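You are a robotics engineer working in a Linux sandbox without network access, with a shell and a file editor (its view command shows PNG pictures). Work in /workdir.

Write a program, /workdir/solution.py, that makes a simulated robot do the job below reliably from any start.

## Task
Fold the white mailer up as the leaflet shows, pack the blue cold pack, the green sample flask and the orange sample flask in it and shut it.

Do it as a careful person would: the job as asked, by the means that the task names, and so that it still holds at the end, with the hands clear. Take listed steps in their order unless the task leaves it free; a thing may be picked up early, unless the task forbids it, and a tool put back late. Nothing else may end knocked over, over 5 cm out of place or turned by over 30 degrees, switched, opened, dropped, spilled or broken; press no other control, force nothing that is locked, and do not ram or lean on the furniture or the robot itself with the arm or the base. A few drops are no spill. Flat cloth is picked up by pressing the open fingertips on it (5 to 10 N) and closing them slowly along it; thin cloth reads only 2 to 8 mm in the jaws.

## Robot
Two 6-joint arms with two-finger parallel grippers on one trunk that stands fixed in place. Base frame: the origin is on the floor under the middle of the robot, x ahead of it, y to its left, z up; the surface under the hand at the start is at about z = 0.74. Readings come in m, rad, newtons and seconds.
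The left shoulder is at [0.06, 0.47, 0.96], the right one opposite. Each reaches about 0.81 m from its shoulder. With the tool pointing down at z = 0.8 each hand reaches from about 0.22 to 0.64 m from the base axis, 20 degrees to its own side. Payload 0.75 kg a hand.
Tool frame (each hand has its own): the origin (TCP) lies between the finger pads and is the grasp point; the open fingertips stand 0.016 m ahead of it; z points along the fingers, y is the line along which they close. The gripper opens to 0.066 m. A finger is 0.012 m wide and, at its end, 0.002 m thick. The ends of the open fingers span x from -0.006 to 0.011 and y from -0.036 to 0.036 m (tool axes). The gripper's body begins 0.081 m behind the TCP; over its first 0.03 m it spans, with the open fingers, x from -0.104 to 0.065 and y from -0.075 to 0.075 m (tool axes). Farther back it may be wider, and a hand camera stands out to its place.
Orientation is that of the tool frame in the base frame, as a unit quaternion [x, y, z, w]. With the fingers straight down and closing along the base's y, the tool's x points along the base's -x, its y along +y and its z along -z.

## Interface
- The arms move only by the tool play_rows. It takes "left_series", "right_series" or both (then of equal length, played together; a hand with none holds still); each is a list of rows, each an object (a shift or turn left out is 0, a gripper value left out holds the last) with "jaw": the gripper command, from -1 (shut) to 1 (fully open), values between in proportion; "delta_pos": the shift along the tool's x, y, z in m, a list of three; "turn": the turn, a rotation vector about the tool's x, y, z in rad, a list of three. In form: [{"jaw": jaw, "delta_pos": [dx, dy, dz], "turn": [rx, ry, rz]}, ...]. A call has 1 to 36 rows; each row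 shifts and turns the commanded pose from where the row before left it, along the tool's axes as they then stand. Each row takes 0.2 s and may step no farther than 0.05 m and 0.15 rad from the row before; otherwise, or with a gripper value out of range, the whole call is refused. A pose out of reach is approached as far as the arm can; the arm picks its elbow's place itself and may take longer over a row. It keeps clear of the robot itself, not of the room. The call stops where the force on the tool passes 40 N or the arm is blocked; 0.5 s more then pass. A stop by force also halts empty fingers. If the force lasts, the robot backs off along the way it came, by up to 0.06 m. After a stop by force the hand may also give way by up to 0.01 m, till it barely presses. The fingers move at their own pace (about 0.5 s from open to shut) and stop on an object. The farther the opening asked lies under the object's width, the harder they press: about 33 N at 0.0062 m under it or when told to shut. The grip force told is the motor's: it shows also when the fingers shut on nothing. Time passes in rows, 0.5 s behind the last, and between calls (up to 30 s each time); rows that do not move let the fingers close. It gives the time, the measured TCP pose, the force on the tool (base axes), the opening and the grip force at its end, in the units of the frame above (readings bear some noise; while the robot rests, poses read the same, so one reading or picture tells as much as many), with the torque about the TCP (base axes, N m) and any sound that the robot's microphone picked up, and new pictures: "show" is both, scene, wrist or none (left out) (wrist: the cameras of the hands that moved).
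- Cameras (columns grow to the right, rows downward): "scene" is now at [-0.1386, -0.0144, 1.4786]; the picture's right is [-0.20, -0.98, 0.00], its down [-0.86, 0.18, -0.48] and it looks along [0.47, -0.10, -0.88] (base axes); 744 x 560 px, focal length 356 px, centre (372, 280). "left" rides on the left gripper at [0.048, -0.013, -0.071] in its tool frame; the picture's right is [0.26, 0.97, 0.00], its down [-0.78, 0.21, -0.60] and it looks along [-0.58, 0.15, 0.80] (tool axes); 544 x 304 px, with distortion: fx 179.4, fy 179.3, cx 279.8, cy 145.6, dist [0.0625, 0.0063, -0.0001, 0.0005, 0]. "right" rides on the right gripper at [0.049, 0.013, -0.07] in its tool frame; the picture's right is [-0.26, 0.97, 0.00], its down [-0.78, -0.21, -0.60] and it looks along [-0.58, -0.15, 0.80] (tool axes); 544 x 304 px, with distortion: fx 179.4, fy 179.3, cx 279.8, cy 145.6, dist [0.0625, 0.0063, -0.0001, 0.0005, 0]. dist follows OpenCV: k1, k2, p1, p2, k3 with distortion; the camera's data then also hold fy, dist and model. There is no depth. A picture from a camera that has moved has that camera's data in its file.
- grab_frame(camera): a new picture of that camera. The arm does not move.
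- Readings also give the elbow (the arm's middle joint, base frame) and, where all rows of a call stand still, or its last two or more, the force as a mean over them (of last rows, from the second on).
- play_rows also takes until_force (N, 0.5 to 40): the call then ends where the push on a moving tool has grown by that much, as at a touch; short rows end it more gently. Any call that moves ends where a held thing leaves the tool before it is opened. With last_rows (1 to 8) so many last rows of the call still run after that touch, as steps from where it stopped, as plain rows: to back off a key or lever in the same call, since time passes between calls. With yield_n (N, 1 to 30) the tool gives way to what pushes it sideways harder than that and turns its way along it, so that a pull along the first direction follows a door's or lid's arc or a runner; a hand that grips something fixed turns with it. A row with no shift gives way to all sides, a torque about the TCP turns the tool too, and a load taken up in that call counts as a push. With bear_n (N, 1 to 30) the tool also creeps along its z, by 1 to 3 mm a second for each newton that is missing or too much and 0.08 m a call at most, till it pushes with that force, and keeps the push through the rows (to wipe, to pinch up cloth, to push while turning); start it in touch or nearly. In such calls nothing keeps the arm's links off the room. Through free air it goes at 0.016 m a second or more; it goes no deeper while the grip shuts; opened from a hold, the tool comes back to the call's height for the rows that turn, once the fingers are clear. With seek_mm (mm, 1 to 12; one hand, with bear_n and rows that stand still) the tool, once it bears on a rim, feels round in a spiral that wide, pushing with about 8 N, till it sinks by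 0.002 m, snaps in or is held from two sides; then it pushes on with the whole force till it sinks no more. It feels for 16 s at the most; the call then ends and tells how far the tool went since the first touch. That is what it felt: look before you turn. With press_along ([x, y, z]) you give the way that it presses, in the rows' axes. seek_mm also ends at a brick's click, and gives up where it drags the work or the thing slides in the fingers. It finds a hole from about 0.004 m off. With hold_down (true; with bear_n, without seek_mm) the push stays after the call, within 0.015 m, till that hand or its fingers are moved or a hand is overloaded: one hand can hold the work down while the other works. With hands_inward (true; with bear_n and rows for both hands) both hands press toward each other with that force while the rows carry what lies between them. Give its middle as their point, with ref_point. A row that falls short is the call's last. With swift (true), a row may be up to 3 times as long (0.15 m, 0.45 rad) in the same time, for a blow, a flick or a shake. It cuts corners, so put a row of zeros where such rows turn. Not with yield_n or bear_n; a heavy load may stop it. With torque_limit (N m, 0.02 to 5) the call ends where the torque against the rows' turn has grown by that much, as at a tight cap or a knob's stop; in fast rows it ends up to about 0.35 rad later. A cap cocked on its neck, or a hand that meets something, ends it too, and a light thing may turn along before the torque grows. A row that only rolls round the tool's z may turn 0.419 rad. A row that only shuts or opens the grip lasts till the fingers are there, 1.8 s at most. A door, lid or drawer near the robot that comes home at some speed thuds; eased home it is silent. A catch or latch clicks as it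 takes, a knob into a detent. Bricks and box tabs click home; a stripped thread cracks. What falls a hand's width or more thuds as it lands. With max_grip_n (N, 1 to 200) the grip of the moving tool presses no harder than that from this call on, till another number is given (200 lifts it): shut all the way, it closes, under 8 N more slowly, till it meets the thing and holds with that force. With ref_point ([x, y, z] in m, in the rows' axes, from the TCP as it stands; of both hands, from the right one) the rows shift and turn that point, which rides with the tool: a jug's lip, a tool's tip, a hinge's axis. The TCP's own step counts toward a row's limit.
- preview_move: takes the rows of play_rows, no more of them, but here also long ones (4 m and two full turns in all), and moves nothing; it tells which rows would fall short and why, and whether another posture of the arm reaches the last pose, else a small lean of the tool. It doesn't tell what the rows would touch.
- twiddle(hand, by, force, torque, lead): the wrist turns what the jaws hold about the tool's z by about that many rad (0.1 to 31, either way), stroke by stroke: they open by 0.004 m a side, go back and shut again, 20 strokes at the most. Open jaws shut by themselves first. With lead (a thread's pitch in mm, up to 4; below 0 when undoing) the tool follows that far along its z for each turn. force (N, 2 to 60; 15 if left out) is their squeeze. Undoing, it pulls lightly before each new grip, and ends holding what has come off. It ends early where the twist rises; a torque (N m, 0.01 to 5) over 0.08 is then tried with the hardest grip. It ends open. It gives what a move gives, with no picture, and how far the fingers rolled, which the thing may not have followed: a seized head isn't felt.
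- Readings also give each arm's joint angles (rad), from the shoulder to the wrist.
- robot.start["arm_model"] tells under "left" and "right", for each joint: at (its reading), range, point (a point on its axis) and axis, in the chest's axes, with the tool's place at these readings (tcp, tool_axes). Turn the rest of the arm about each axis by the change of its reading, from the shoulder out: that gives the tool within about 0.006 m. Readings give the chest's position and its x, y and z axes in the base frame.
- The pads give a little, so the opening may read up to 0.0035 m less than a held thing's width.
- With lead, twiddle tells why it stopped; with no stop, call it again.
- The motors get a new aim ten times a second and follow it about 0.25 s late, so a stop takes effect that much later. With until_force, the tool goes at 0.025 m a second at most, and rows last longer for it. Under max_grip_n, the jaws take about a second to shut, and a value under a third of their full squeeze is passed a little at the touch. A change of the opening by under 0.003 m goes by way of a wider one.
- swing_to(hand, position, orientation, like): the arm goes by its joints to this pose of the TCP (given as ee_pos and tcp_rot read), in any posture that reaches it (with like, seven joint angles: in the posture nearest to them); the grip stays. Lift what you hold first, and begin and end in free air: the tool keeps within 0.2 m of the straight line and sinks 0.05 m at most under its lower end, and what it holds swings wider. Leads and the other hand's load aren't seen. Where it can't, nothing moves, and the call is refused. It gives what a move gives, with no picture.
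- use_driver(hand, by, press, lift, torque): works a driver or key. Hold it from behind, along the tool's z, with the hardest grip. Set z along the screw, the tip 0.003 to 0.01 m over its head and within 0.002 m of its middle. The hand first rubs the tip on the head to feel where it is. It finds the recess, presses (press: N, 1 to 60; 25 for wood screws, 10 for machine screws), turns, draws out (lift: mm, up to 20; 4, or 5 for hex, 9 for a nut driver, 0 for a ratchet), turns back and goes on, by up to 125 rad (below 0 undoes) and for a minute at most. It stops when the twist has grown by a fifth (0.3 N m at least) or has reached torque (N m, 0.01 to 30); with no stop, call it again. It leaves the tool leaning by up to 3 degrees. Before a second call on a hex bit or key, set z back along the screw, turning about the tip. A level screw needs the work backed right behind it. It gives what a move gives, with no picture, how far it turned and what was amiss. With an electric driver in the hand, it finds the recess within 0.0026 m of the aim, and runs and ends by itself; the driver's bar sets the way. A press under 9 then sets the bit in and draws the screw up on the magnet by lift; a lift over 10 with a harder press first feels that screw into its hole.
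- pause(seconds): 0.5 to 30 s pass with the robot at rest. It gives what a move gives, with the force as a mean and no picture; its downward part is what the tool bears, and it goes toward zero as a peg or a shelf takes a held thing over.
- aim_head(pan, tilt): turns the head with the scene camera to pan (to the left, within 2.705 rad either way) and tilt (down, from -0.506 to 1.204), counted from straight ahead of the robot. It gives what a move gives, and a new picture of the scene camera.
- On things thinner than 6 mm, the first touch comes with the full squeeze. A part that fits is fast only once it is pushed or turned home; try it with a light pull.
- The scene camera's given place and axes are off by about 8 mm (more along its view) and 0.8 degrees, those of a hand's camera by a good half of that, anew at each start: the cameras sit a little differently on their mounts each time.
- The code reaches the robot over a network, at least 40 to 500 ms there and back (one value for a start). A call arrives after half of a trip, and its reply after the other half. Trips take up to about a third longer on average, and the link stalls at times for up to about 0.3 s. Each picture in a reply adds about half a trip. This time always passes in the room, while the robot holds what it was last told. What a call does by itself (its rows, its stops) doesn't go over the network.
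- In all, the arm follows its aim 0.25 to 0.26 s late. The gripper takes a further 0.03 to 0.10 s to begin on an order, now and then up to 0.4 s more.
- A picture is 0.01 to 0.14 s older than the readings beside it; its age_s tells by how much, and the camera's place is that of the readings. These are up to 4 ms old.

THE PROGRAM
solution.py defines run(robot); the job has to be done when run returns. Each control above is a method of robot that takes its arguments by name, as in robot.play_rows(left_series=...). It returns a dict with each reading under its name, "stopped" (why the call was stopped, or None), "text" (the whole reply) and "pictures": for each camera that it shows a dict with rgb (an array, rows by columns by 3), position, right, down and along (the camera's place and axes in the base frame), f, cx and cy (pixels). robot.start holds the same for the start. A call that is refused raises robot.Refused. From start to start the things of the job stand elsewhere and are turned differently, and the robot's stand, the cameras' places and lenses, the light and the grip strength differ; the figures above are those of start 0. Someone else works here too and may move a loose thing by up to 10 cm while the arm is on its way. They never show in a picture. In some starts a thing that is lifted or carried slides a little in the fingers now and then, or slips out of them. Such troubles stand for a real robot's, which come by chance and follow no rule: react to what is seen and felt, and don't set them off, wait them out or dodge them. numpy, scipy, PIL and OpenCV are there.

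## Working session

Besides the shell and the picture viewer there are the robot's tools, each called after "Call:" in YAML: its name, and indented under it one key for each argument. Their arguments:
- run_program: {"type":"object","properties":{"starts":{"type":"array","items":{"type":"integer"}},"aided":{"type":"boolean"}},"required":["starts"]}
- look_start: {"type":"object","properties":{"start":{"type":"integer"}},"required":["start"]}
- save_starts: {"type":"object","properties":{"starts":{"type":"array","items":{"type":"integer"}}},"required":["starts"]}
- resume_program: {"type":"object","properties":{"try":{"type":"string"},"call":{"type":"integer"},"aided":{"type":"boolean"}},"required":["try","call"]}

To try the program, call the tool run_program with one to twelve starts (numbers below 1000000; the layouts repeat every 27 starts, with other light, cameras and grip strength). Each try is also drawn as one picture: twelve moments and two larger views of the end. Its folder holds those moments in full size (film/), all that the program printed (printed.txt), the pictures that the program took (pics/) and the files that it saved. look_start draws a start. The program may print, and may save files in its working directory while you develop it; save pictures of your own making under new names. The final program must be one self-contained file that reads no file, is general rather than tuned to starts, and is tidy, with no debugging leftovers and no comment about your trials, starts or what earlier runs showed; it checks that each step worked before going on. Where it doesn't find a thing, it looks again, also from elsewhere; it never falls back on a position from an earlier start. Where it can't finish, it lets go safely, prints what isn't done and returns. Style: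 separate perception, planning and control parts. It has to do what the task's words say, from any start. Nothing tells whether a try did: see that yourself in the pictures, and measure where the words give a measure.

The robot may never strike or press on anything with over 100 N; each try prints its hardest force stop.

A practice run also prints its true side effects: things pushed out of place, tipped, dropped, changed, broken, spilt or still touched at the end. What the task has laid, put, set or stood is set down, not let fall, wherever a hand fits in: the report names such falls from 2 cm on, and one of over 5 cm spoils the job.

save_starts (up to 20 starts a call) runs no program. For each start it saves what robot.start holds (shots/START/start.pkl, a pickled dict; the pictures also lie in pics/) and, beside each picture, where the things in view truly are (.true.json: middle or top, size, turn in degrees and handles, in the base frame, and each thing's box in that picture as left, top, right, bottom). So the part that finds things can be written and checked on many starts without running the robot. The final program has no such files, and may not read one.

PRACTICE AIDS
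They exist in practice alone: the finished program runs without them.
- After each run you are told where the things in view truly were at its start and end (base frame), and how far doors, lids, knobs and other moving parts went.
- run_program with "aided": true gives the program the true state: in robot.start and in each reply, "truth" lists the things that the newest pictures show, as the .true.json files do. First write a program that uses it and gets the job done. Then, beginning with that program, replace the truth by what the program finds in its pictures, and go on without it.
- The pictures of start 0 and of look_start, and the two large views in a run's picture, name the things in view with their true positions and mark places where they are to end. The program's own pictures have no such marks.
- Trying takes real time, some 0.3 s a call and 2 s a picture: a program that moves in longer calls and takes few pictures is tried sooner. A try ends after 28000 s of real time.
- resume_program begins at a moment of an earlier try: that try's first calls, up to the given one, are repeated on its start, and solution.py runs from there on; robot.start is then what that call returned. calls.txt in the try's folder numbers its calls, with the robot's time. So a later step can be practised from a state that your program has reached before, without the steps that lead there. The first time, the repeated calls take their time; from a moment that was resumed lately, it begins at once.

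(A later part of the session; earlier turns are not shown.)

```bash
cd /workdir; cat dev/harness.py dev/steps.py; cat tmp/r_AB.py; cat tmp/r.py
```

```text
# ------------------------------------------------------------------ dev harness
import sys, os, pickle, time
np.set_printoptions(precision=1, suppress=True, linewidth=220)
SHORT={'front wall':'F','back wall':'B','left front ear':'LFe','right front ear':'RFe','left back ear':'LBe','right back ear':'RBe','left outer wall':'Lo','left wall top':'Lt','left inner wall':'Li','right outer wall':'Ro','right wall top':'Rt','right inner wall':'Ri','lid':'lid','left lid wing':'Lw','right lid wing':'Rw','tuck flap':'flap'}
def tstr(r):
    T={t['name']:t for t in r.get('truth',[])}; s=''
    if 'white mailer' in T: m=T['white mailer']; s=f"base {m['centre']} yaw {wrap(m['yaw']+90):.0f} tilt {m['tilt']} |"
    for k,v in SHORT.items():
        t=T.get('white mailer '+k)
        if t and abs(t['now'])>=0.5: s+=f" {v}={t['now']:.0f}"
    return s
PIV={'left outer wall':(0,93),'right outer wall':(0,-93),'back wall':(59,0),'front wall':(-59,0)}
def tplace(r):
    T={t['name']:t for t in r.get('truth',[])}; m=T['white mailer']; A=[(0,0)]; B=[m['centre'][:2]]
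    for k,v in PIV.items():
        if 'white mailer '+k in T: A.append(v); B.append(T['white mailer '+k]['pivot'][:2])
    A=np.array(A)*MM; B=np.array(B); a=A-A.mean(0); b=B-B.mean(0)
    yaw=np.degrees(np.arctan2((a[:,0]*b[:,1]-a[:,1]*b[:,0]).sum(),(a*b).sum())) if len(A)>2 else wrap(m['yaw']+90)
    return np.r_[B.mean(0)-turn(Z,yaw)[:2,:2]@A.mean(0),yaw]
class Proxy:
    def __init__(s,robot,n=0): s._r=robot; s.start=robot.start; s.Refused=robot.Refused; s.n=n; s.job=None; s.last=robot.start; s.shots=[]; s.quiet=False
    def __getattr__(s,name):
        f=getattr(s._r,name)
        def call(**k):
            r=f(**k); s.n+=1; s.last=r
            if name=='preview_move': return r
            o=f"#{s.n} t{r.get('time_s',0):.0f} {name[:4]}"
            if s.job and name=='play_rows':
                for h,a in s.job.rig.arms.items():
                    if h+'_series' in k:
                        a.take(r); e=gap(a.goal,a.pose)
                        o+=f" {h[0].upper()}{len(k[h+'_series'])} tip {(a.tip-[0,0,TABLE])*1e3} err {(a.tip-carry(a.goal,TIP))*1e3} {np.degrees(np.linalg.norm(e[3:])):.1f}d F {a.force.round()} w {a.width*1e3:.1f}"+(f" je {((a.q-a.goal_q)*1e3).round().astype(int)} lag {((a.aim_q-a.q)*1e3).round().astype(int)}" if getattr(s,'jv',0) else '')
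            if r.get('pictures'):
                o+=' '+','.join(r['pictures'])+' '+tstr(r)
                if s.job:
                    for a in s.job.rig.arms.values():
                        if 'time_s' in r: a.take(r)
                    rig=s.job.rig
                    for c,p in r['pictures'].items():
                        rec=dict(n=s.n,cam=c,pic=p,pose=rig.scene_pose if c=='scene' else rig.arms[c].pose@rig.mounts[c],truth=r.get('truth'),arms={h:(a.pose,a.width,a.q) for h,a in rig.arms.items()},gauge=getattr(s.job,'gauge',None))
                        pickle.dump(rec,open(f'shot{s.n:03d}_{c}.pkl','wb'))
            if not s.quiet or r.get('stopped'): print(o,r.get('stopped') or '',*[l for l in r['text'].split('\n') if any(w in l for w in ('sound','short','click','heard','thud'))],flush=True)
            return r
        return call
def begin(robot,ck=None):
    sys.stdout=open('log.txt','w')
    px=Proxy(robot)
    if ck is None: job=Job(px)
    else:
        d=pickle.load(open(ck,'rb')); px.n=d['n']; job=Job.__new__(Job); job.__dict__.update(d['job'])
        rig=job.rig=Rig.__new__(Rig); rig.__dict__.update(d['rig']); rig.robot=px; rig.arms={}
        for h in HANDS:
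            a=rig.arms[h]=Arm.__new__(Arm); a.__dict__.update(d['arms'][h]); a.chain=Chain.__new__(Chain); a.chain.__dict__.update(d['chains'][h])
        for a in rig.arms.values():
            if not hasattr(a,'pushing_point'): a.pushing_point=TIP
            if not hasattr(a,'sent_q'): a.sent_q=a.aim_q
            if not hasattr(a,'torque'): a.torque=O
            if not hasattr(a,'lead'): a.lead=np.zeros(6); a.push=np.zeros(3); a.loaded_q=a.goal_q
        job.left,job.right=rig.arms['left'],rig.arms['right']; 'time_s' in robot.start and rig.take(robot.start)
    px.job=job; return job
def checkpoint(job,tag=''):
    rig=job.rig; n=rig.robot.n; plain=lambda o,*no:{k:v for k,v in o.__dict__.items() if k not in no}
    pickle.dump(dict(n=n,job=plain(job,'rig','left','right'),rig=plain(rig,'robot','arms','reply'),arms={h:plain(a,'chain') for h,a in rig.arms.items()},chains={h:plain(a.chain) for h,a in rig.arms.items()}),open(f'ck{n}.pkl','wb'))
    print('== checkpoint',n,tag,flush=True)
def peek(job,cam='scene'):
    """picture + truth; sets job.place from the truth"""
    v=job.rig.view(cam); r=job.rig.robot.last
    if any(t['name']=='white mailer' for t in r.get('truth',[])):
        if getattr(job,'gauge',None) is None: job.gauge=on_table(job.place)@inverse(on_table(tplace(r)))
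        T=job.gauge@on_table(tplace(r)); job.place=np.r_[T[:2,3],np.degrees(np.arctan2(T[1,0],T[0,0]))]
    return v
def B(job,u,v,w=0): return carry(on_table(job.place),np.array([u,v,w])*MM)
def HP(job,u,v,w,heading=0,lean=0,toward=0,point=TIP): return hand_pose(B(job,u,v,w),heading+job.place[2],lean,toward+job.place[2],point)
O=np.zeros(3)
def truetip(job,a):
    v=peek(job,a.hand); P,k,n=sight_on_blank(v,job.place,(10,6,4,3,3)); T=P@inverse(job.rig.mounts[a.hand])
    print('   seen tips',carry(inverse(on_table(job.place))@T,[TIP+Y*a.width/2,TIP-Y*a.width/2]).ravel()*1e3,'model',carry(inverse(on_table(job.place))@a.pose,[TIP+Y*a.width/2,TIP-Y*a.width/2]).ravel()*1e3,n)
def pol(t,r,h=59,s=1,off=0):
    """(u,w) of a point r from a hinge at u=s*h, folded by t, off mm outside the card's middle"""
    c,n=np.cos(np.radians(t)),np.sin(np.radians(t)); return s*(h+r*c+off*n),1.5+r*n-off*c
def ang(job):
    T={t['name']:t for t in job.rig.robot.last.get('truth',[])}
    return {v:T['white mailer '+k]['now'] for k,v in SHORT.items() if 'white mailer '+k in T}
def sync(job):
    r=job.rig.robot.last
    if any(t['name']=='white mailer' for t in r.get('truth',[])):
        T=job.gauge@on_table(tplace(r)); job.place=np.r_[T[:2,3],np.degrees(np.arctan2(T[1,0],T[0,0]))]
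def inb(job,p): return carry(inverse(on_table(job.place)),p)*1e3
def chain(h,ls,angs):
    a=np.radians(np.cumsum(angs)); return np.array([h+np.dot(ls,np.cos(a)),1.5+np.dot(ls,np.sin(a))])
def pad(arm,side): return TIP+side*Y*arm.width/2
def reporter(job,arm,keys,other=None):
    rig=job.rig; rig.robot.quiet=True
    def rep(tag='',pt=TIP,cam='scene',play=True,a=arm,keys=keys,**opt):
        s=any(x.rows for x in rig.arms.values()) and rig.play(**opt); F=a.force; t=rig.reply.get('text',''); peek(job,cam); A=ang(job)
        print(f'#{rig.robot.n}',tag,s or '','pl',job.place*[1e3,1e3,1],'tip',inb(job,carry(a.pose,pt)),'goal',inb(job,carry(a.goal,pt)),' '.join(f'{k}={A.get(k)}' for k in keys),'F',F.round(),f'w{a.width*1e3:.0f}',*[l for l in t.split('\n') if any(w in l for w in ('sound','short','click','heard','thud'))],flush=True)
        assert not s
    return rep
def rolled(job,u,v,w,heading,lu,lv,point=TIP):
    """fingers lean by lu toward -u, then by lv toward +v"""
    Rm=turn(Z,job.place[2])@turn(X,lv)@turn(Y,lu)@turn(Z,heading)@DOWN
    return frame(B(job,u,v,w)-Rm@point,Rm)

def hold(job,arm,u,v,heading,lean,toward,P=15):
    arm.swing(HP(job,u,v,60,heading,lean,toward),jaw=1).line(HP(job,u,v,15,heading,lean,toward)).line(HP(job,u,v,3,heading,lean,toward),.05).shift(O,push=-P*Z,rows=2)
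def unhold(arm,h=.08): arm.shift(O,push=O).shift(h*Z)
def press(job,arm,P,tol=3,n=4):
    for _ in range(n):
        if abs(arm.force[2]-P)<tol and not arm.rows: break
        if not arm.rows: arm.shift(O,push=arm.push-Z*np.clip(.85*(P-arm.force[2]),-12,12))
        assert not job.rig.play()
def tips(job,arm,tag=''):
    y=Y*max(arm.width,0)/2
    print(' ',tag,'tips',inb(job,carry(arm.pose,TIP+y)),inb(job,carry(arm.pose,TIP-y)),'goal w',inb(job,carry(arm.goal,[TIP+y,TIP-y]))[:,2],'F',arm.force.round(),'T',(np.array(job.rig.reply[arm.hand+'_wrist_torque'])*100).round(),'push',arm.push.round(),f'w{arm.width*1e3:.1f}',flush=True)
def pry(job,arm,key,u,v,inward,width,heading,P,C,angles,look=True):
    rig=job.rig; d=turn(Z,inward)@X; side=np.sign((turn(Z,heading)@Y)@d); far=TIP-side*Y*.033; near=TIP+side*Y*.033
    at=lambda s,w,lean: HP(job,u+s*d[0],v+s*d[1],w,heading,lean,inward,far)
    arm.swing(at(-5,40,5),jaw=1).line(at(-5,6,5)); rig.move(within=.002)
    arm.pushing_point=far
    arm.line(at(-5,0,5),.04); press(job,arm,8,3); floor=carry(arm.pose,far)[2]
    arm.line(at(4,0,5),.04); rig.play()
    lag=(carry(arm.pose,far)-carry(arm.goal,far))*[1,1,0]
    D=turn(Z,job.place[2])@d; axis=np.cross(Z,D)
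    arm.line(about(carry(arm.goal,far)+lag,axis,2.4)@shifted(arm.goal,lag*.7+(floor-TABLE+.0005)*Z)); arm.pushing_point=near*.8+far*.2; arm.shift(O,push=-P*Z*.8,rows=2)
    for _ in range(4):
        press(job,arm,P,4); hf=carry(arm.pose,far)[2]-floor; hn=carry(arm.pose,near)[2]-floor
        if hf<.0002 and hn<.0028: break
        arm.line(about(carry(arm.goal,TIP),axis,np.degrees((max(hn-.0024,0)-max(hf,0))/.066))@arm.goal)
    arm.wait(2,jaw=-1); rig.play(max_grip_n=C); tips(job,arm,f'closed, floor {(floor-TABLE)*1e3:.1f}'); arm.pushing_point=near
    base=arm.goal; hinge=carry(base,far)+D*width*MM+1*MM*Z; t0=0; t=0
    for t in angles if arm.width>.05 else ():
        more=arm.push-Z*np.clip(.8*(P-arm.force[2]),-10,10)
        for tt in np.linspace(t0,t,int(abs(t-t0)/6)+2)[1:]: arm.line(about(hinge,axis,tt)@base,push=more)
        s=rig.play(); t0=t; look and peek(job,arm.hand if look=='hand' else 'scene'); a=ang(job).get(key,np.nan); r=np.radians(a)
        h=(carry(arm.pose,TIP-side*Y*arm.width/2)[2]-floor)*1e3
        print(f'    t={t} {key}={a} slip {(h-(width*np.sin(r)+1.5-1.5*np.cos(r)))/np.cos(r):.2f} w {arm.width*1e3:.1f} F {arm.force.round()} hand {np.degrees(np.arcsin((arm.pose[:3,1]*-side)[2])):.1f} near {inb(job,carry(arm.pose,TIP+side*Y*arm.width/2))} pl {job.place*[1e3,1e3,1]} push {arm.push[2]:.0f} g {rig.reply[arm.hand+"_gripper_force"]}',s or '',flush=True)
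        if arm.width<.05 or s: break
    ok=arm.width>.05
    arm.wait(1,jaw=1).shift(-.006*(turn(axis,t)@D)).shift(O,push=O).shift(.03*Z); arm.pushing_point=TIP
    arm.line(shifted(about(hinge,axis,min(t,20))@base,.08*Z)); rig.play(max_grip_n=200); peek(job); print(f'#{rig.robot.n} pried',job.place*[1e3,1e3,1],tstr(rig.robot.last),flush=True)
    return ok

LONG={'F':'front','B':'back','LFe':'left front ear','RFe':'right front ear','LBe':'left back ear','RBe':'right back ear','Lo':'left outer','Lt':'left top','Li':'left inner','Ro':'right outer','Rt':'right top','Ri':'right inner','lid':'lid','Lw':'left wing','Rw':'right wing','flap':'flap'}
def M(job,**f):
    """mailer model from the last truth"""
    job.folds={**getattr(job,'folds',{}),**ang(job)}
    return Mailer(job.place,{LONG[k]:v for k,v in {**job.folds,**f}.items()})
def _box(x,y,d,st=6):
    g=[np.linspace(a,b,int((b-a)/st)+2) for a,b in (x,y,d)]; P=np.stack(np.meshgrid(*g,indexing='ij'),-1).reshape(-1,3)
    P=P[((P==P.min(0))|(P==P.max(0))).any(1)]; return np.c_[P[:,:2],17-P[:,2]]*MM
def _finger():
    P=[]
    for d in np.arange(0,90,3.):
        h=min(5+22*d/67,27); c=4*max(0,1-d/67); t=min(2.4+25.6*d/62,28)
        P.append(_box((c-h,c+h),(0,t),(d,d+.01),4))
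    return np.vstack(P)
_F=_finger(); _BODY={'rail':_box((-23,23),(-75,75),(89,117)),'cube':_box((40,63),(-25,25),(87,107)),'mount':_box((-120,-23),(-25,25),(107,152)),'wrist':_box((-32,32),(-32,32),(117,240),8)}
def cloud(pose,width):
    f=_F+Y*max(width,0)/2
    return {k:carry(pose,p) for k,p in {'f+':f,'f-':f*[1,-1,1],**_BODY}.items()}
def clear(m,pose,width,lim=6,tag=None):
    out=[]
    for part,p in cloud(pose,width).items():
        h=(p[:,2].min()-TABLE)*1e3
        if h<(lim if part[0]=='f' else 25): out.append(f'{part}/table {h:.0f}')
        pl=np.maximum(p[:,0]-.167,p[:,2]-.83).min()*1e3
        if pl<15: out.append(f'{part}/PLATE {pl:.0f}')
        if p[:,1].min()<-.57: out.append(f'{part}/WALL {p[:,1].min():.3f}')
        for name in PANELS:
            d=m.distance(name,p).min()*1e3
            if d<lim: out.append(f'{part}/{name} {d:.0f}')
    if tag is not None: print('   clear',tag,'; '.join(out))
    return out
def on_panel(m,panel,u,v,w,z,y,point=TIP):
    """tool pose with its point at (u,v,w) of a panel, tool z and y given in the panel's flat axes"""
    z=unit(z); y=unit(np.array(y)-z*np.dot(y,z)); Rm=np.stack([np.cross(y,z),y,z],1)
    return m.pose(panel)@frame(np.array([u,v,w])*MM-Rm@point,Rm)

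def SD(s): return 'left' if s>0 else 'right'
def bent(job,s,t,o=0): return Mailer(job.place,{SD(s)+' top':t/2,SD(s)+' inner':t/2,SD(s)+' outer':o})
def scoop(job,a,s,rep,P=8,t=42,r=48):
    out=TIP+s*Y*.033; pl=job.place.copy(); T=on_table(pl); V=T[:3,1]*s; rig=job.rig
    at=lambda v,w,lean: hand_pose(carry(T,np.array([0,s*v,w])*MM),pl[2],lean,pl[2]-s*90,out)
    g=hand_pose(Mailer(pl,{SD(s)+' top':t/2,SD(s)+' inner':t/2}).point(0,s*(175+r),1.5,SD(s)+' inner'),pl[2],90-t,pl[2]-s*90)
    a.line(at(257,6,28)); rig.move(within=.003); a.pushing_point=out
    a.line(at(257,0,28),.04).shift(O,push=-4*Z); press(job,a,P,2.5); floor=(carry(a.pose,out)[2]-TABLE)*1e3
    a.line(at(246,floor,28),.04,push=a.push-V*3); rep('at edge',out)
    a.line(at(243,12,36),.04,push=-V*2); rep('up',out)
    a.line(g,.04,push=-V*1); rep('in',out); a.pushing_point=TIP
    a.wait(1,jaw=0).wait(1,jaw=-1).shift(O,push=O); rep('shut',max_grip_n=200)
    return g
def pinch(job,a,m,panel,u,v,z,y,depth=45,width=.04,swing=True):
    g=on_panel(m,panel,u,v,1.5,z,y); pre=shifted(g,-depth*MM*g[:3,2])
    (a.swing if swing else a.line)(pre,jaw=jaw_for(width)); a.line(g,.1); job.rig.move(within=.004); a.wait(2,jaw=-1); assert not job.rig.play(max_grip_n=200)
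    return g
def stickB(job,t,back=0,rr=None):
    a=np.radians(np.interp(t,(20,60,90,120,150),(-10,10,30,50,70))); r=np.interp(t,(60,120),(225,160)); v=np.interp(t,(60,120),(-50,-30))
    m=Mailer(job.place,{'back':t}); z=np.array([0,np.cos(a),np.sin(a)]); P=m.pose('back')
    return on_panel(m,'back',59+r,v-back,-8,z,P[:3,:3].T@-(on_table(job.place)[:3,0]))

def edge_h(job,s):
    A=ang(job); k=SD(s)[0].upper(); m=Mailer(job.place,{SD(s)+' outer':A.get(k+'o',0),SD(s)+' top':A.get(k+'t',0),SD(s)+' inner':A.get(k+'i',0)})
    return (m.point(0,s*248.5,0,SD(s)+' inner')[2]-TABLE)*1e3
def flick(job,a,s,C,angles,rep,lean=10,P=9,deg=4,u=0,first=True):
    rig=job.rig; out=TIP+s*Y*.033; D=-s*on_table(job.place)[:3,1]; place=job.place.copy()
    def at(t,r=155.5,w=0):
        p=Mailer(place,{SD(s)+' outer':t}).point(u,s*(93+r),w,SD(s)+' outer')
        return hand_pose(p,place[2],lean,place[2]-s*90,out)
    if first: a.swing(at(0,162,40),jaw=1)
    a.line(at(0,162,6)); rig.move(within=.003); a.pushing_point=out
    a.line(at(0,162,0),.04).shift(O,push=-4*Z); press(job,a,P,2.5); floor=carry(a.pose,out)[2]-TABLE
    a.line(at(0,155.5,floor*1e3),.04,push=a.push+D*(C+2)); rep('at edge',out); t0=0
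< truncated lines 215-282 >
... t0=t; rep(t); clear(M(job),R.pose,0,3,tag=t)
    for t in (115,128,142): R.line(pressB(pl(),t))
    rep('down'); clear(M(job),R.pose,0,3,tag=t); d=R.goal[:3,2]
    for i in range(1 if DRY else 10):
        R.shift(O,push=R.push+d*np.clip(.85*(25-R.force[2]),-12,16),rows=2).wait(2); rep(f'press {R.push[2]:.0f}'); print('     est',wB(job,R))
        if wB(job,R)>160: break
    R.shift(O,push=O,rows=2)
    for t in (128,110,90,75): R.line(pressB(pl(),t))
    rep('rest'); st(job)
def pressB(S,t): return hand_pose(Mailer(S,{'back':t}).point(59+66,-15,-2,'back'),S[2]+90,np.interp(t,(110,142),(45,17)),S[2]+180)
def even(*arms):
    n=max(len(a.rows) for a in arms)
    for a in arms: a.wait(n-len(a.rows))
def do_front(job,a=0):
    rig=job.rig; L,R=job.left,job.right; rep=reporter(job,R,('Li','F','B','lid')); S=S2
    R.shift(.03*X+.03*Z).line(HP(job,120,-230,150,60)); rig.move(); job.place=S
    R.line(HP(job,40,-230,200,60)).swing(HP(job,-80,-170,200,90,20,0),jaw=1)
    L.line(handle(S,HT),push=O,speed=.08).line(tipped(S,25)@handle(S,HT),.08)
    g=gF(S,30,25,-58,a,y=-Z); low=TIP+Y*.033; p=inb(job,carry(g,low))
    at=lambda u,w: shifted(g,B(job,u,p[1],w)-carry(g,low))
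    R.line(at(-135,130)); rep('nose up'); st(job); job.place=S
    R.line(at(-125,68)).line(at(-100,62)).line(g); rep('in'); clear(M(job),R.pose,.066,3,tag='in')
    R.wait(1,jaw=0).wait(1,jaw=-1); rep('shut')
    f0,p0=30,25
    for f,p in ((45,18),(65,10),(92,0)):
        for k in (.25,.5,.75,1):
            pp=p0+k*(p-p0); R.line(gF(S,f0+k*(f-f0),pp,-58,a,y=-Z)); L.line(tipped(S,pp)@handle(S,HT)); even(L,R)
        f0,p0=f,p; rep(f)
    L.shift(O,push=-4*Z); rig.play(); R.wait(1,jaw=-1).line(gF(S,92,0,-58,20,y=-Z),rows=6); rep('lean',max_grip_n=4); st(job)
    R.wait(2,jaw=-1); rep('hard',max_grip_n=200)
    L.shift(O,push=O).wait(1,jaw=jaw_for(.03)).shift(-.045*L.goal[:3,2]); rig.play(); press(job,R,12); rep('let go'); st(job)
def do_ear(job,a,s,wall,top=143,t0=-45):
    key=SD(s)[0].upper()+'FB'[wall>0]+'e'; rep=reporter(job,a,(key,'F','B','lid')); pl=job.place.copy(); f=lambda t,**k: ear2(job,s,wall,t,pl,**k)
    out=on_table(pl)[:3,1]*s
    a.line(shifted(f(t0),.04*Z+.06*out),jaw=-1).line(f(t0)); rep('start')
    for t in (20,100,top):
        for tt in np.linspace(t0,t,7)[1:]: a.line(f(tt),.08)
        t0=t; rep(t); clear(M(job),a.pose,0,3,tag=t)
    a.line(f(110)).line(f(70,r=50)).shift(.05*Z+.06*out); rep('rest'); st(job)
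def ear2(job,s,wall,t,base=None,r=43,w=27):
    pl=job.place if base is None else base; c,n=cs(t); p=carry(on_table(pl),np.array([wall*(59-r*n+5*c),s*(90+r*c+5*n),w])*MM)
    lean=50 if wall>0 else np.interp(t,(60,140),(32,38))
    return hand_pose(p,pl[2]-s*(95 if wall>0 else 90),lean,pl[2]-s*(np.interp(t,(0,50),(96,90)) if wall>0 else 90))
def nudge(job,a,s):
    rep=reporter(job,a,('F','B','lid',SD(s)[0].upper()+'w')); at=lambda u,v,w: HP(job,u,s*v,w,-s*95,45,-s*95)
    a.line(at(40,185,110)).line(at(95,185,130)).line(at(95,125,135)).line(at(35,125,135),.08); rep('nudge')
    a.line(at(45,185,130)); rep('nudged'); st(job)
S3=np.array([.305,-.115,0])
def do_roll(job,a,s,b,slide=None):
    k=SD(s)[0].upper(); rep=reporter(job,a,(k+'o',k+'t',k+'i',k+'Fe',k+'Be','F','B')); DRY='DRY' in globals()
    def go(*pts,speed=.08,tag=None):
        for v,w,lean,width,hd in pts: a.line(roll_pose(job.place,s,v,w,lean,width,hd),speed,jaw=jaw_for(width*MM))
        rep(tag or (round(v),round(w))); clear(M(job),a.pose,a.width,1,tag='')
    go((275,70,45,0,90),(262,12,48,0,90),speed=.15)
    go((232,14,48,0,90),(222,26,46,0,90))
    go((200,42,42,0,90))
    go((*arc(30,100),42,0,105))
    go((*arc(50,100),38,0,130))
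    go((*arc(70,100),32,0,155))
    if slide is not None:
        T=on_table(slide)@inverse(on_table(job.place)); b.shift(O,push=O); a.wait(1); a.line(T@a.goal,.06); b.line(T@b.goal,.06); even(a,b); b.shift(O,push=-8*Z)
        if DRY: job.place=slide
        rep('slid'); st(job)
    checkpoint(job)
    go((*arc(88,102),26,20,175)); go((*arc(102,104),20,45,180))
    for p in ((50,100,16,62),(39,84,16,64),(41,62,14,60),(50,45,8,48)): go((*p,180))
def ear_point(s,wall,t,r=43,w=27,off=5):
    c,n=cs(t); return wall*(59-r*n+off*c),s*(90+r*c+off*n),w
def ear_stroke(job,a,s,wall,ts,ori,ws=((0,100),(27,27)),back=()):
    key=SD(s)[0].upper()+'FB'[wall>0]+'e'; rep=reporter(job,a,(key,'F','B','lid')); pl=job.place.copy(); out=on_table(pl)[:3,1]*s
    def f(t,r=43): h,l,to=ori(t); return hand_pose(carry(on_table(pl),np.array(ear_point(s,wall,t,r,np.interp(t,*ws)))*MM),pl[2]+s*h,l,pl[2]+s*to)
    a.line(shifted(f(ts[0]),.04*Z+.06*out),jaw=-1).line(f(ts[0])); rep('start')
    for t0,t in zip(ts,ts[1:]):
        for tt in np.linspace(t0,t,int((t-t0)/14)+2)[1:]: a.line(f(tt),.08)
        rep(t); clear(M(job),a.pose,0,2,tag=t)
    for t in back: a.line(f(t,48))
    a.shift(.04*Z+.06*out); rep('rest'); st(job)
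def do_ears(job,a,s):
    ear_stroke(job,a,s,-1,(-35,90,158),lambda t:(-90,np.interp(t,(60,140),(32,38)),-90),back=(120,80))
    ear_stroke(job,a,s,1,(-55,20,98),lambda t:(-95,49,np.interp(t,(0,50),(-96,-90))),back=(60,))
    ear_stroke(job,a,s,1,(25,100,152),lambda t:(-158,34,-42),((55,100),(42,30)),back=(120,80))
def wall_grip(S,s,o,t,r=45): return hand_pose(Mailer(S,{SD(s)+' outer':o,SD(s)+' top':t*.2,SD(s)+' inner':t*.8}).point(0,s*(175+r),1.5,SD(s)+' inner'),S[2],90-t-o,S[2]-s*90)
def raise_wall(job,a,s):
    k=SD(s)[0].upper(); rep=reporter(job,a,(k+'o',k+'t',k+'i',k+'Fe',k+'Be','F','B')); low=TIP+s*Y*.033; pl=job.place.copy()
    a.line(HP(job,0,s*275,70,0,40,-s*90,low),jaw=1).line(HP(job,0,s*260,12,0,42,-s*90,low)).line(wall_grip(pl,s,0,45),.08); rep('in')
    a.wait(4,jaw=-1); rep('shut',max_grip_n=10); o0,t0=0,45
    for o,t in ((20,40),(40,30),(60,15),(85,-5)):
        for x in (.25,.5,.75,1): a.line(wall_grip(pl,s,o0+x*(o-o0),t0+x*(t-t0)),.08)
        o0,t0=o,t; rep(o); clear(M(job),a.pose,a.width,2,tag='')
    a.wait(1,jaw=jaw_for(.03)).shift(-.045*a.goal[:3,2]); rep('off',max_grip_n=200); st(job)
def do_roll(job,a,s,b,slide=None):
    k=SD(s)[0].upper(); rep=reporter(job,a,(k+'o',k+'t',k+'i',k+'Fe',k+'Be','F','B')); DRY='DRY' in globals()
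    def go(*pts,speed=.08,tag=None):
        for v,w,lean,width,hd in pts: a.line(roll_pose(job.place,s,v,w,lean,width,hd),speed,jaw=jaw_for(width*MM))
        rep(tag or (round(v),round(w))); clear(M(job),a.pose,a.width,1,tag='')
    go((210,150,35,0,130),(205,95,35,0,140),speed=.15)
    go((*arc(55,104),34,0,150))
    go((*arc(72,102),30,0,165))
    if slide is not None:
        T=on_table(slide)@inverse(on_table(job.place)); F=b.push; b.shift(O,push=F*.4); a.wait(1); a.line(T@a.goal,.06); b.line(T@b.goal,.06); even(a,b); b.shift(O,push=F)
        if DRY: job.place=slide
        rep('slid'); st(job)
    checkpoint(job)
    go((*arc(88,102),26,20,175)); go((*arc(102,104),20,45,180))
    for p in ((50,100,16,62),(39,84,16,64),(41,62,14,60),(50,45,8,48)): go((*p,180))
def nudge(job,a,s):
    rep=reporter(job,a,('F','B','lid',SD(s)[0].upper()+'w')); at=lambda u,v,w: HP(job,u,s*v,w,-s*95,45,-s*95)
    a.line(at(40,185,170),jaw=-1).line(at(95,185,160)).line(at(95,125,140)).line(at(35,125,140),.08); rep('nudge')
    a.line(at(50,175,165)); rep('nudged'); st(job)
def do_roll(job,a,s,b,slide=None):
    k=SD(s)[0].upper(); rep=reporter(job,a,(k+'o',k+'t',k+'i',k+'Fe',k+'Be','F','B')); DRY='DRY' in globals()
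    def go(*pts,speed=.08,tag=None):
        for v,w,lean,width,hd in pts: a.line(roll_pose(job.place,s,v,w,lean,width,hd),speed,jaw=jaw_for(width*MM))
        rep(tag or (round(v),round(w))); clear(M(job),a.pose,a.width,1,tag='')
    lean=lambda d: b.line(about(B(job,-59,0,1.5),on_table(job.place)[:3,1],d)@b.goal,rows=3)
    if slide is not None: lean(-6)
    go((275,130,42,0,95),(262,35,45,0,90),speed=.15)
    go((215,30,45,0,90),(198,40,44,0,95))
    go((*arc(30,100),42,0,105))
    go((*arc(50,100),38,0,130))
    go((*arc(70,100),32,0,155))
    if slide is not None:
        lean(6); rig=job.rig; rig.play(); peek(job)
        T=on_table(slide)@inverse(on_table(job.place)); F=b.push; b.shift(O,push=F*.4); a.wait(1); a.line(T@a.goal,.06); b.line(T@b.goal,.06); even(a,b); b.shift(O,push=F)
        if DRY: job.place=slide
        rep('slid'); st(job)
    checkpoint(job)
    go((*arc(88,102),26,20,175)); go((*arc(102,104),20,45,180))
    for p in ((50,100,16,62),(39,84,16,64),(41,62,14,60),(50,45,8,48)): go((*p,180))
def nudge(job,a,s,top=28):
    rep=reporter(job,a,('F','B','lid',SD(s)[0].upper()+'w',SD(s)[0].upper()+'Be')); pl=job.place.copy()
    def at(b,l,v=62,off=6): return hand_pose(Mailer(pl,{'back':b,'lid':l}).point(134+102,s*v,-off,'lid'),pl[2]-s*115,58,pl[2]-s*115)
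    a.line(HP(job,60,s*200,190,-s*110,50,-s*110),jaw=-1).line(at(68,-5,190)).line(at(68,-5)); rep('behind'); clear(M(job),a.pose,0,8,tag='')
    a.line(at(80,0),.08).line(at(91,0),.08).line(at(91,top/2),.08).line(at(91,top),.08); rep('bent'); clear(M(job),a.pose,0,3,tag='')
    a.line(at(91,0),.08).line(at(80,0)).line(at(80,0,190)); rep('nudged'); st(job)
def do_roll(job,a,s,b,slide=None,u=-14):
    k=SD(s)[0].upper(); rep=reporter(job,a,(k+'o',k+'t',k+'i',k+'Fe',k+'Be','F','B','lid')); DRY='DRY' in globals()
    def go(*pts,speed=.08,tag=None):
        for v,w,lean,width,hd in pts: a.line(roll_pose(job.place,s,v,w,lean,width,hd,u),speed,jaw=jaw_for(width*MM))
        rep(tag or (round(v),round(w))); clear(M(job),a.pose,a.width,3,tag='')
    lean=lambda d: b.line(about(B(job,-59,0,1.5),on_table(job.place)[:3,1],d)@b.goal,rows=3)
    if slide is not None: lean(-6)
    go((275,130,42,0,95),(262,12,48,0,90),speed=.15)
    go((232,14,48,0,90),(222,26,46,0,90))
    go((200,42,42,0,90))
    go((*arc(30,100),42,0,105))
    go((*arc(50,100),38,0,130))
    go((*arc(70,100),32,0,155))
    if slide is not None:
        lean(6); rig=job.rig; rig.play(); peek(job)
        T=on_table(slide)@inverse(on_table(job.place)); F=b.push; b.shift(O,push=F*.4); a.wait(1); a.line(T@a.goal,.06); b.line(T@b.goal,.06); even(a,b); b.shift(O,push=F)
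        if DRY: job.place=slide
        rep('slid'); st(job)
    checkpoint(job)
    go((*arc(88,102),26,20,175)); go((*arc(102,104),20,45,180))
    for p in ((50,100,16,62),(39,84,16,64),(41,62,14,60),(50,45,8,48)): go((*p,180))
def side_pose(S,s,u,v,w,lean,width):
    """fingers pointing inward, jaws along u; (u,v,w) is the rear fingertip"""
    return hand_pose(carry(on_table(S),np.array([u,s*v,w])*MM),S[2]-s*90,lean,S[2]-s*90,TIP+s*Y*width*MM/2)
def right_back(job,a,s):
    k=SD(s)[0].upper(); rep=reporter(job,a,(k+'o',k+'t',k+'i',k+'Fe',k+'Be','F','B','lid',k+'w')); pl=job.place.copy(); pt=TIP+s*Y*.033
    def go(*pts,tag=None):
        for u,v,w,lean,width in pts: a.line(side_pose(pl,s,u,v,w,lean,width),.08,jaw=jaw_for(width*MM))
        rep(tag or (u,v,w),pt); clear(M(job),a.pose,a.width,3,tag='')
    go((30,152,92,45,0),(100,152,100,48,66))
    go((100,110,112,50,66))
    go((53,110,112,50,66))
    go((66,112,112,50,66),(66,156,98,45,66))
    go((0,156,92,42,0))
def roll_over(job,a,s,u=-14):
    k=SD(s)[0].upper(); rep=reporter(job,a,(k+'o',k+'t',k+'i',k+'Fe',k+'Be','F','B','lid'))
    def go(*pts,speed=.08,tag=None):
        for v,w,lean,width,hd in pts: a.line(roll_pose(job.place,s,v,w,lean,width,hd,u),speed,jaw=jaw_for(width*MM))
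        rep(tag or (round(v),round(w))); clear(M(job),a.pose,a.width,3,tag='')
    go((*arc(70,100),32,0,155))
    go((*arc(88,102),26,20,175),(*arc(102,104),20,45,180))
    go((50,100,16,62,180),(39,84,16,64,180))
    go((41,62,14,60,180),(50,45,8,48,180))
def roll_over(job,a,s,u=-10):
    k=SD(s)[0].upper(); rep=reporter(job,a,(k+'o',k+'t',k+'i','F','B')); pl=job.place.copy()
    def go(*pts,speed=.06,tag=None):
        for v,w,lean,width,hd in pts: a.line(roll_pose(pl,s,v,w,lean,width,hd,u),speed,jaw=jaw_for(width*MM))
        rep(tag or (round(v),round(w)),TIP+s*Y*width*MM/2); clear(M(job),a.pose,a.width,1,tag='')
    go((128,88,36,0,155),(108,90,36,0,180))
    go((92,91,36,0,180))
    go((83,87,36,12,180))
    go((78,79,38,24,180))
    go((77,71,38,26,180))
    go((58,62,24,44,180))
    go((55,45,12,44,180))
    go((70,30,3,27,180))
    go((78,24,0,19,180))
    go((82,20,0,14,180))
def roll_over(job,a,s,u=-10):
    k=SD(s)[0].upper(); rep=reporter(job,a,(k+'o',k+'t',k+'i','F','B')); pl=job.place.copy()
    def go(*pts,speed=.06,tag=None):
        for v,w,lean,width,hd in pts: a.line(roll_pose(pl,s,v,w,lean,width,hd,u),speed,jaw=jaw_for(width*MM))
        rep(tag or (round(v),round(w)),TIP+s*Y*width*MM/2); clear(M(job),a.pose,a.width,1,tag='')
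    go((128,86,30,0,155),(108,88,25,0,180),(94,88,22,30,180))
    go((80,87,20,34,180))
    go((72,80,18,36,180))
    go((62,68,15,42,180))
    go((50,44,8,50,180))
    go((54,20,0,46,180))
    checkpoint(job)
    go((68,26,0,31,180))
    go((78,34,0,21,180))
    go((85,40,0,12,180))
def run(robot):
    job=begin(robot,'/workdir/runs/014_start13/ck25.pkl'); rig=job.rig; L,R=job.left,job.right; DRY='DRY' in globals()
    peek(job); rep=reporter(job,L,('Lo','Lt','Li'))
    hold(job,R,0,-20,90,0,0); press(job,R,17); rep('held',a=R)
    flick(job,L,1,5,(8,2),rep)
    g=scoop(job,L,1,rep); unhold(R); rep('free',cam='left'); peek(job); g=L.pose
    checkpoint(job)
    rel=inverse(on_table(job.place))@g; goal=np.array([.30,-.225,0]); T=on_table(goal)
    L.shift(.01*Z).line(shifted(T@rel,.01*Z)).line(T@rel); rep('moved'); print(tstr(rig.robot.last))
    L.line(T@about(np.array([-.134,0,0]),Y,-16)@rel,.08); rep('presented'); print(tstr(rig.robot.last),[t['centre'] for t in rig.robot.last.get('truth',[]) if 'flap' in t['name']])
    job.place=goal; rep=reporter(job,R,('B','lid','flap','Lo'))
    R.swing(shifted(stickB(job,15,70),.03*Z),jaw=-1).line(stickB(job,15,60)).line(stickB(job,15)); rig.move()
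    L.line(T@about(np.array([-.134,0,0]),Y,-8)@rel,.08).wait(2,jaw=jaw_for(.04)); L.shift(-.05*L.goal[:3,2]); rep('laid'); print(tstr(rig.robot.last))
    job.place=goal; L.swing(HP(job,0,158,100,90,34,-90),jaw=1).line(HP(job,0,158,40,90,36,-90)).line(HP(job,0,158,3,90,36,-90),.08).shift(O,push=-15*Z); press(job,L,18); rep('held',a=L); t0=15; print(tstr(rig.robot.last))
    for t in (35,55,72,90,110,130,145,155):
        for tt in np.linspace(t0,t,5)[1:]: R.line(stickB(job,tt))
        t0=t; rep(t); clear(M(job,B=t-4),L.goal,.066,tag=t)
    for t in np.linspace(155,70,10): R.line(stickB(job,t))
    rep('rest')
    for t in np.linspace(70,155,10): R.line(stickB(job,t))
    rep('again'); rig.robot.pause(seconds=10)
    for t in np.linspace(155,70,10): R.line(stickB(job,t))
    rep('rest after dwell')
    checkpoint(job)
def run(robot):
    job=begin(robot,'/workdir/runs/072_start13/ck176.pkl'); rig=job.rig; L,R=job.left,job.right; DRY='DRY' in globals()
    peek(job)
    roll_over(job,L,1); checkpoint(job)
    rep=reporter(job,L,('Lo','Lt','Li','F','B','lid'))
    L.wait(4,jaw=-1); rep('shut',max_grip_n=8); st(job)
    L.shift(-.01*Z,rows=3).wait(2); rep('drag')
    L.wait(2,jaw=jaw_for(.03)).shift(.08*Z); rep('off',max_grip_n=200); st(job)
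```

```bash
cd /workdir; sed -n 213,270p dev/harness.py; echo ------; sed -n 1,22p dev/steps.py
```

```text
    a.line(at(0,162,0),.04).shift(O,push=-4*Z); press(job,a,P,2.5); floor=carry(a.pose,out)[2]-TABLE
    a.line(at(0,155.5,floor*1e3),.04,push=a.push+D*(C+2)); rep('at edge',out); t0=0
    for t in angles:
        for tt in np.linspace(t0,t,int(abs(t-t0)/deg)+2)[1:]:
            a.line(at(tt,155.5,floor*1e3),push=turn(np.cross(D,Z),-tt)@D*C)
        t0=t; rep(t,out); print('      depth',edge_h(job,s)-(carry(a.pose,out)[2]-TABLE-floor)*1e3)
    a.line(at(t,158,floor*1e3),push=O,rows=3).line(at(t,166,floor*1e3),.05); rep('off',out); print('      gap',edge_h(job,s))
def cs(d): return np.cos(np.radians(d)),np.sin(np.radians(d))
def tipped(place,deg): return about(carry(on_table(place),[.059,0,0]),on_table(place)[:3,1],deg)
def truthp(job,name): return [t['centre'] for t in job.rig.robot.last.get('truth',[]) if name in t['name']]
def noseup(S,p,lift=0): return on_table(S)@frame([-.05*p/45,0,lift])@about(np.array([.3165,0,0]),Y,p)
def gF(S,f,p,v=-35,a=0,r=42):
    c,n=cs(a); return noseup(S,p)@inverse(on_table(S))@on_panel(Mailer(S,{'front':f}),'front',-59-r,v,1.5,(c,n,0),-Z)
def handle(S,t,s=1,r=48,u=0): return hand_pose(Mailer(S,{SD(s)+' top':t/2,SD(s)+' inner':t/2}).point(u,s*(175+r),1.5,SD(s)+' inner'),S[2],90-t,S[2]-s*90)
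def nosedown(S,deg): return about(carry(on_table(S),[-.134,0,0]),on_table(S)[:3,1],-deg)
def gF(S,f,p,v=-40,a=0,r=42,y=Z):
    c,n=cs(a); return tipped(S,p)@on_panel(Mailer(S,{'front':f}),'front',-59-r,v,1.5,(c,n,0),y)
def st(job): print('     ',tstr(job.rig.robot.last),flush=True)
def ear_pose(job,s,wall,t,r=42,w=22,lean=45,bear=15,base=None,heading=None):
    """shut fingertips pushing an ear's outer face; wall=+1 back, -1 front"""
    pl=job.place if base is None else base; c,n=cs(t); off=5
    u=wall*(59-r*n+off*c); v=s*(90+r*c+off*n); toward=-s*(90+wall*bear)
    hd=toward if heading is None else heading
    return hand_pose(carry(on_table(pl),np.array([u,v,w])*MM),pl[2]+hd,lean,pl[2]+toward)
EAR={1:((-30,20,60,100,140),(46,42,32,30,32),(0,0,0,-15,-40)),-1:((-30,20,60,100,140),(32,32,30,28,30),(8,8,0,-10,-25))}
def ear2(job,s,wall,t,base=None,r=43,w=22):
    ts,ls,bs=EAR[wall]; return ear_pose(job,s,wall,t,r,np.interp(t,(40,100),(w-4,w+8)),np.interp(t,ts,ls),np.interp(t,ts,bs),base)
EAR={1:((-30,20,60,100,140),(42,40,34,32,32),(0,0,-5,-20,-35)),-1:((-30,20,60,100,140),(30,30,30,30,30),(0,0,0,0,-10))}
EW={1:.044,-1:.0}
def ear2(job,s,wall,t,base=None,r=43,w=22):
    ts,ls,bs=EAR[wall]; p=ear_pose(job,s,wall,t,r,np.interp(t,(40,100),(w-4,w+8)),np.interp(t,ts,ls),np.interp(t,ts,bs),base)
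    return p@frame(-Y*EW[wall]/2*wall*s)
EAR={1:((-30,20,60,100,140),(50,50,48,46,44),(5,0,-12,-20,-28)),-1:((-30,20,60,100,140),(32,32,32,35,38),(0,0,0,0,-5))}
def ear2(job,s,wall,t,base=None,r=43,w=27):
    ts,ls,bs=EAR[wall]; return ear_pose(job,s,wall,t,r,w,np.interp(t,ts,ls),np.interp(t,ts,bs),base)
def do_ear(job,a,s,wall,dwell=5,top=143):
    key=SD(s)[0].upper()+'FB'[wall>0]+'e'; rep=reporter(job,a,(key,'F','B','lid')); pl=job.place.copy(); f=lambda t,**k: ear2(job,s,wall,t,pl,**k)
    t0=-40; out=on_table(pl)[:3,1]*s
    a.line(shifted(f(t0),.04*Z+.06*out),jaw=-1).line(f(t0)); rep('start')
    for t in (20,60,100,125,top):
        for tt in np.linspace(t0,t,4)[1:]: a.line(f(tt),.08)
        t0=t; rep(t); clear(M(job),a.pose,0,3,tag=t)
    job.rig.robot.pause(seconds=dwell)
    a.line(f(110)).line(f(70,r=50)).shift(.05*Z+.06*out); rep('rest'); st(job)
def roll_pose(S,s,v,w,lean,width,u=0):
    return hand_pose(carry(on_table(S),np.array([u,s*v,w])*MM),S[2]+180,lean,S[2]-s*90,TIP+s*Y*width*MM/2)
def arc(deg,r,c=(93,1.5)): return c[0]+r*np.cos(np.radians(deg)),c[1]+r*np.sin(np.radians(deg))
def roll_pose(S,s,v,w,lean,width,hd=180,u=0):
    return hand_pose(carry(on_table(S),np.array([u,s*v,w])*MM),S[2]-s*hd,lean,S[2]-s*90,TIP+s*Y*width*MM/2)
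def stickB(job,t,back=0,S=None):
    S=job.place if S is None else S
    a=np.radians(np.interp(t,(20,60,85,105,125),(-10,10,35,55,70))); r=np.interp(t,(60,85,105,125),(225,190,130,60)); v=np.interp(t,(60,120),(-50,-20))
    m=Mailer(S,{'back':t}); z=np.array([-np.interp(t,(105,150),(0,.35)),np.cos(a),np.sin(a)])*[-1,1,1]*[-1,1,1]; P=m.pose('back')
    return on_panel(m,'back',59+r,v-back,-6,z,P[:3,:3].T@-(on_table(S)[:3,0]))
------

S1=np.array([.305,-.215,0]); S2=np.array([.345,-.18,0]); HT=50
def wB(job,R):
    p=inb(job,R.tip); return 180-np.degrees(np.arctan2(p[2]-1.5,59-p[0]))+np.degrees(5/np.hypot(p[2],59-p[0]))
def do_back(job):
    rig=job.rig; L,R=job.left,job.right; DRY='DRY' in globals()
    rep=reporter(job,L,('Lo','Lt','Li','B','lid'))
    L.line(handle(job.place,HT)).line(shifted(handle(S1,HT),.004*Z)); rep('moved')
    L.line(nosedown(S1,16)@handle(S1,HT),.08); rep('presented'); st(job)
    R.swing(shifted(stickB(job,15,70,S1),.03*Z),jaw=-1).line(stickB(job,15,60,S1)).line(stickB(job,15,0,S1)); rig.move()
    L.line(handle(S1,HT),.08,push=-5*Z); rep('laid'); st(job)
    rep=reporter(job,R,('Li','B','lid','LBe','RBe')); t0=15
    pl=lambda: S1 if DRY else job.place
    for t in (45,70,100):
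        for tt in np.linspace(t0,t,7)[1:]: R.line(stickB(job,tt,0,pl()))
        t0=t; rep(t); clear(M(job),R.pose,0,3,tag=t)
    for t in (115,128,142): R.line(pressB(pl(),t))
    rep('down'); clear(M(job),R.pose,0,3,tag=t); d=R.goal[:3,2]
    for i in range(1 if DRY else 10):
        R.shift(O,push=R.push+d*np.clip(.85*(25-R.force[2]),-12,16),rows=2).wait(2); rep(f'press {R.push[2]:.0f}'); print('     est',wB(job,R))
        if wB(job,R)>160: break
    R.shift(O,push=O,rows=2)
```

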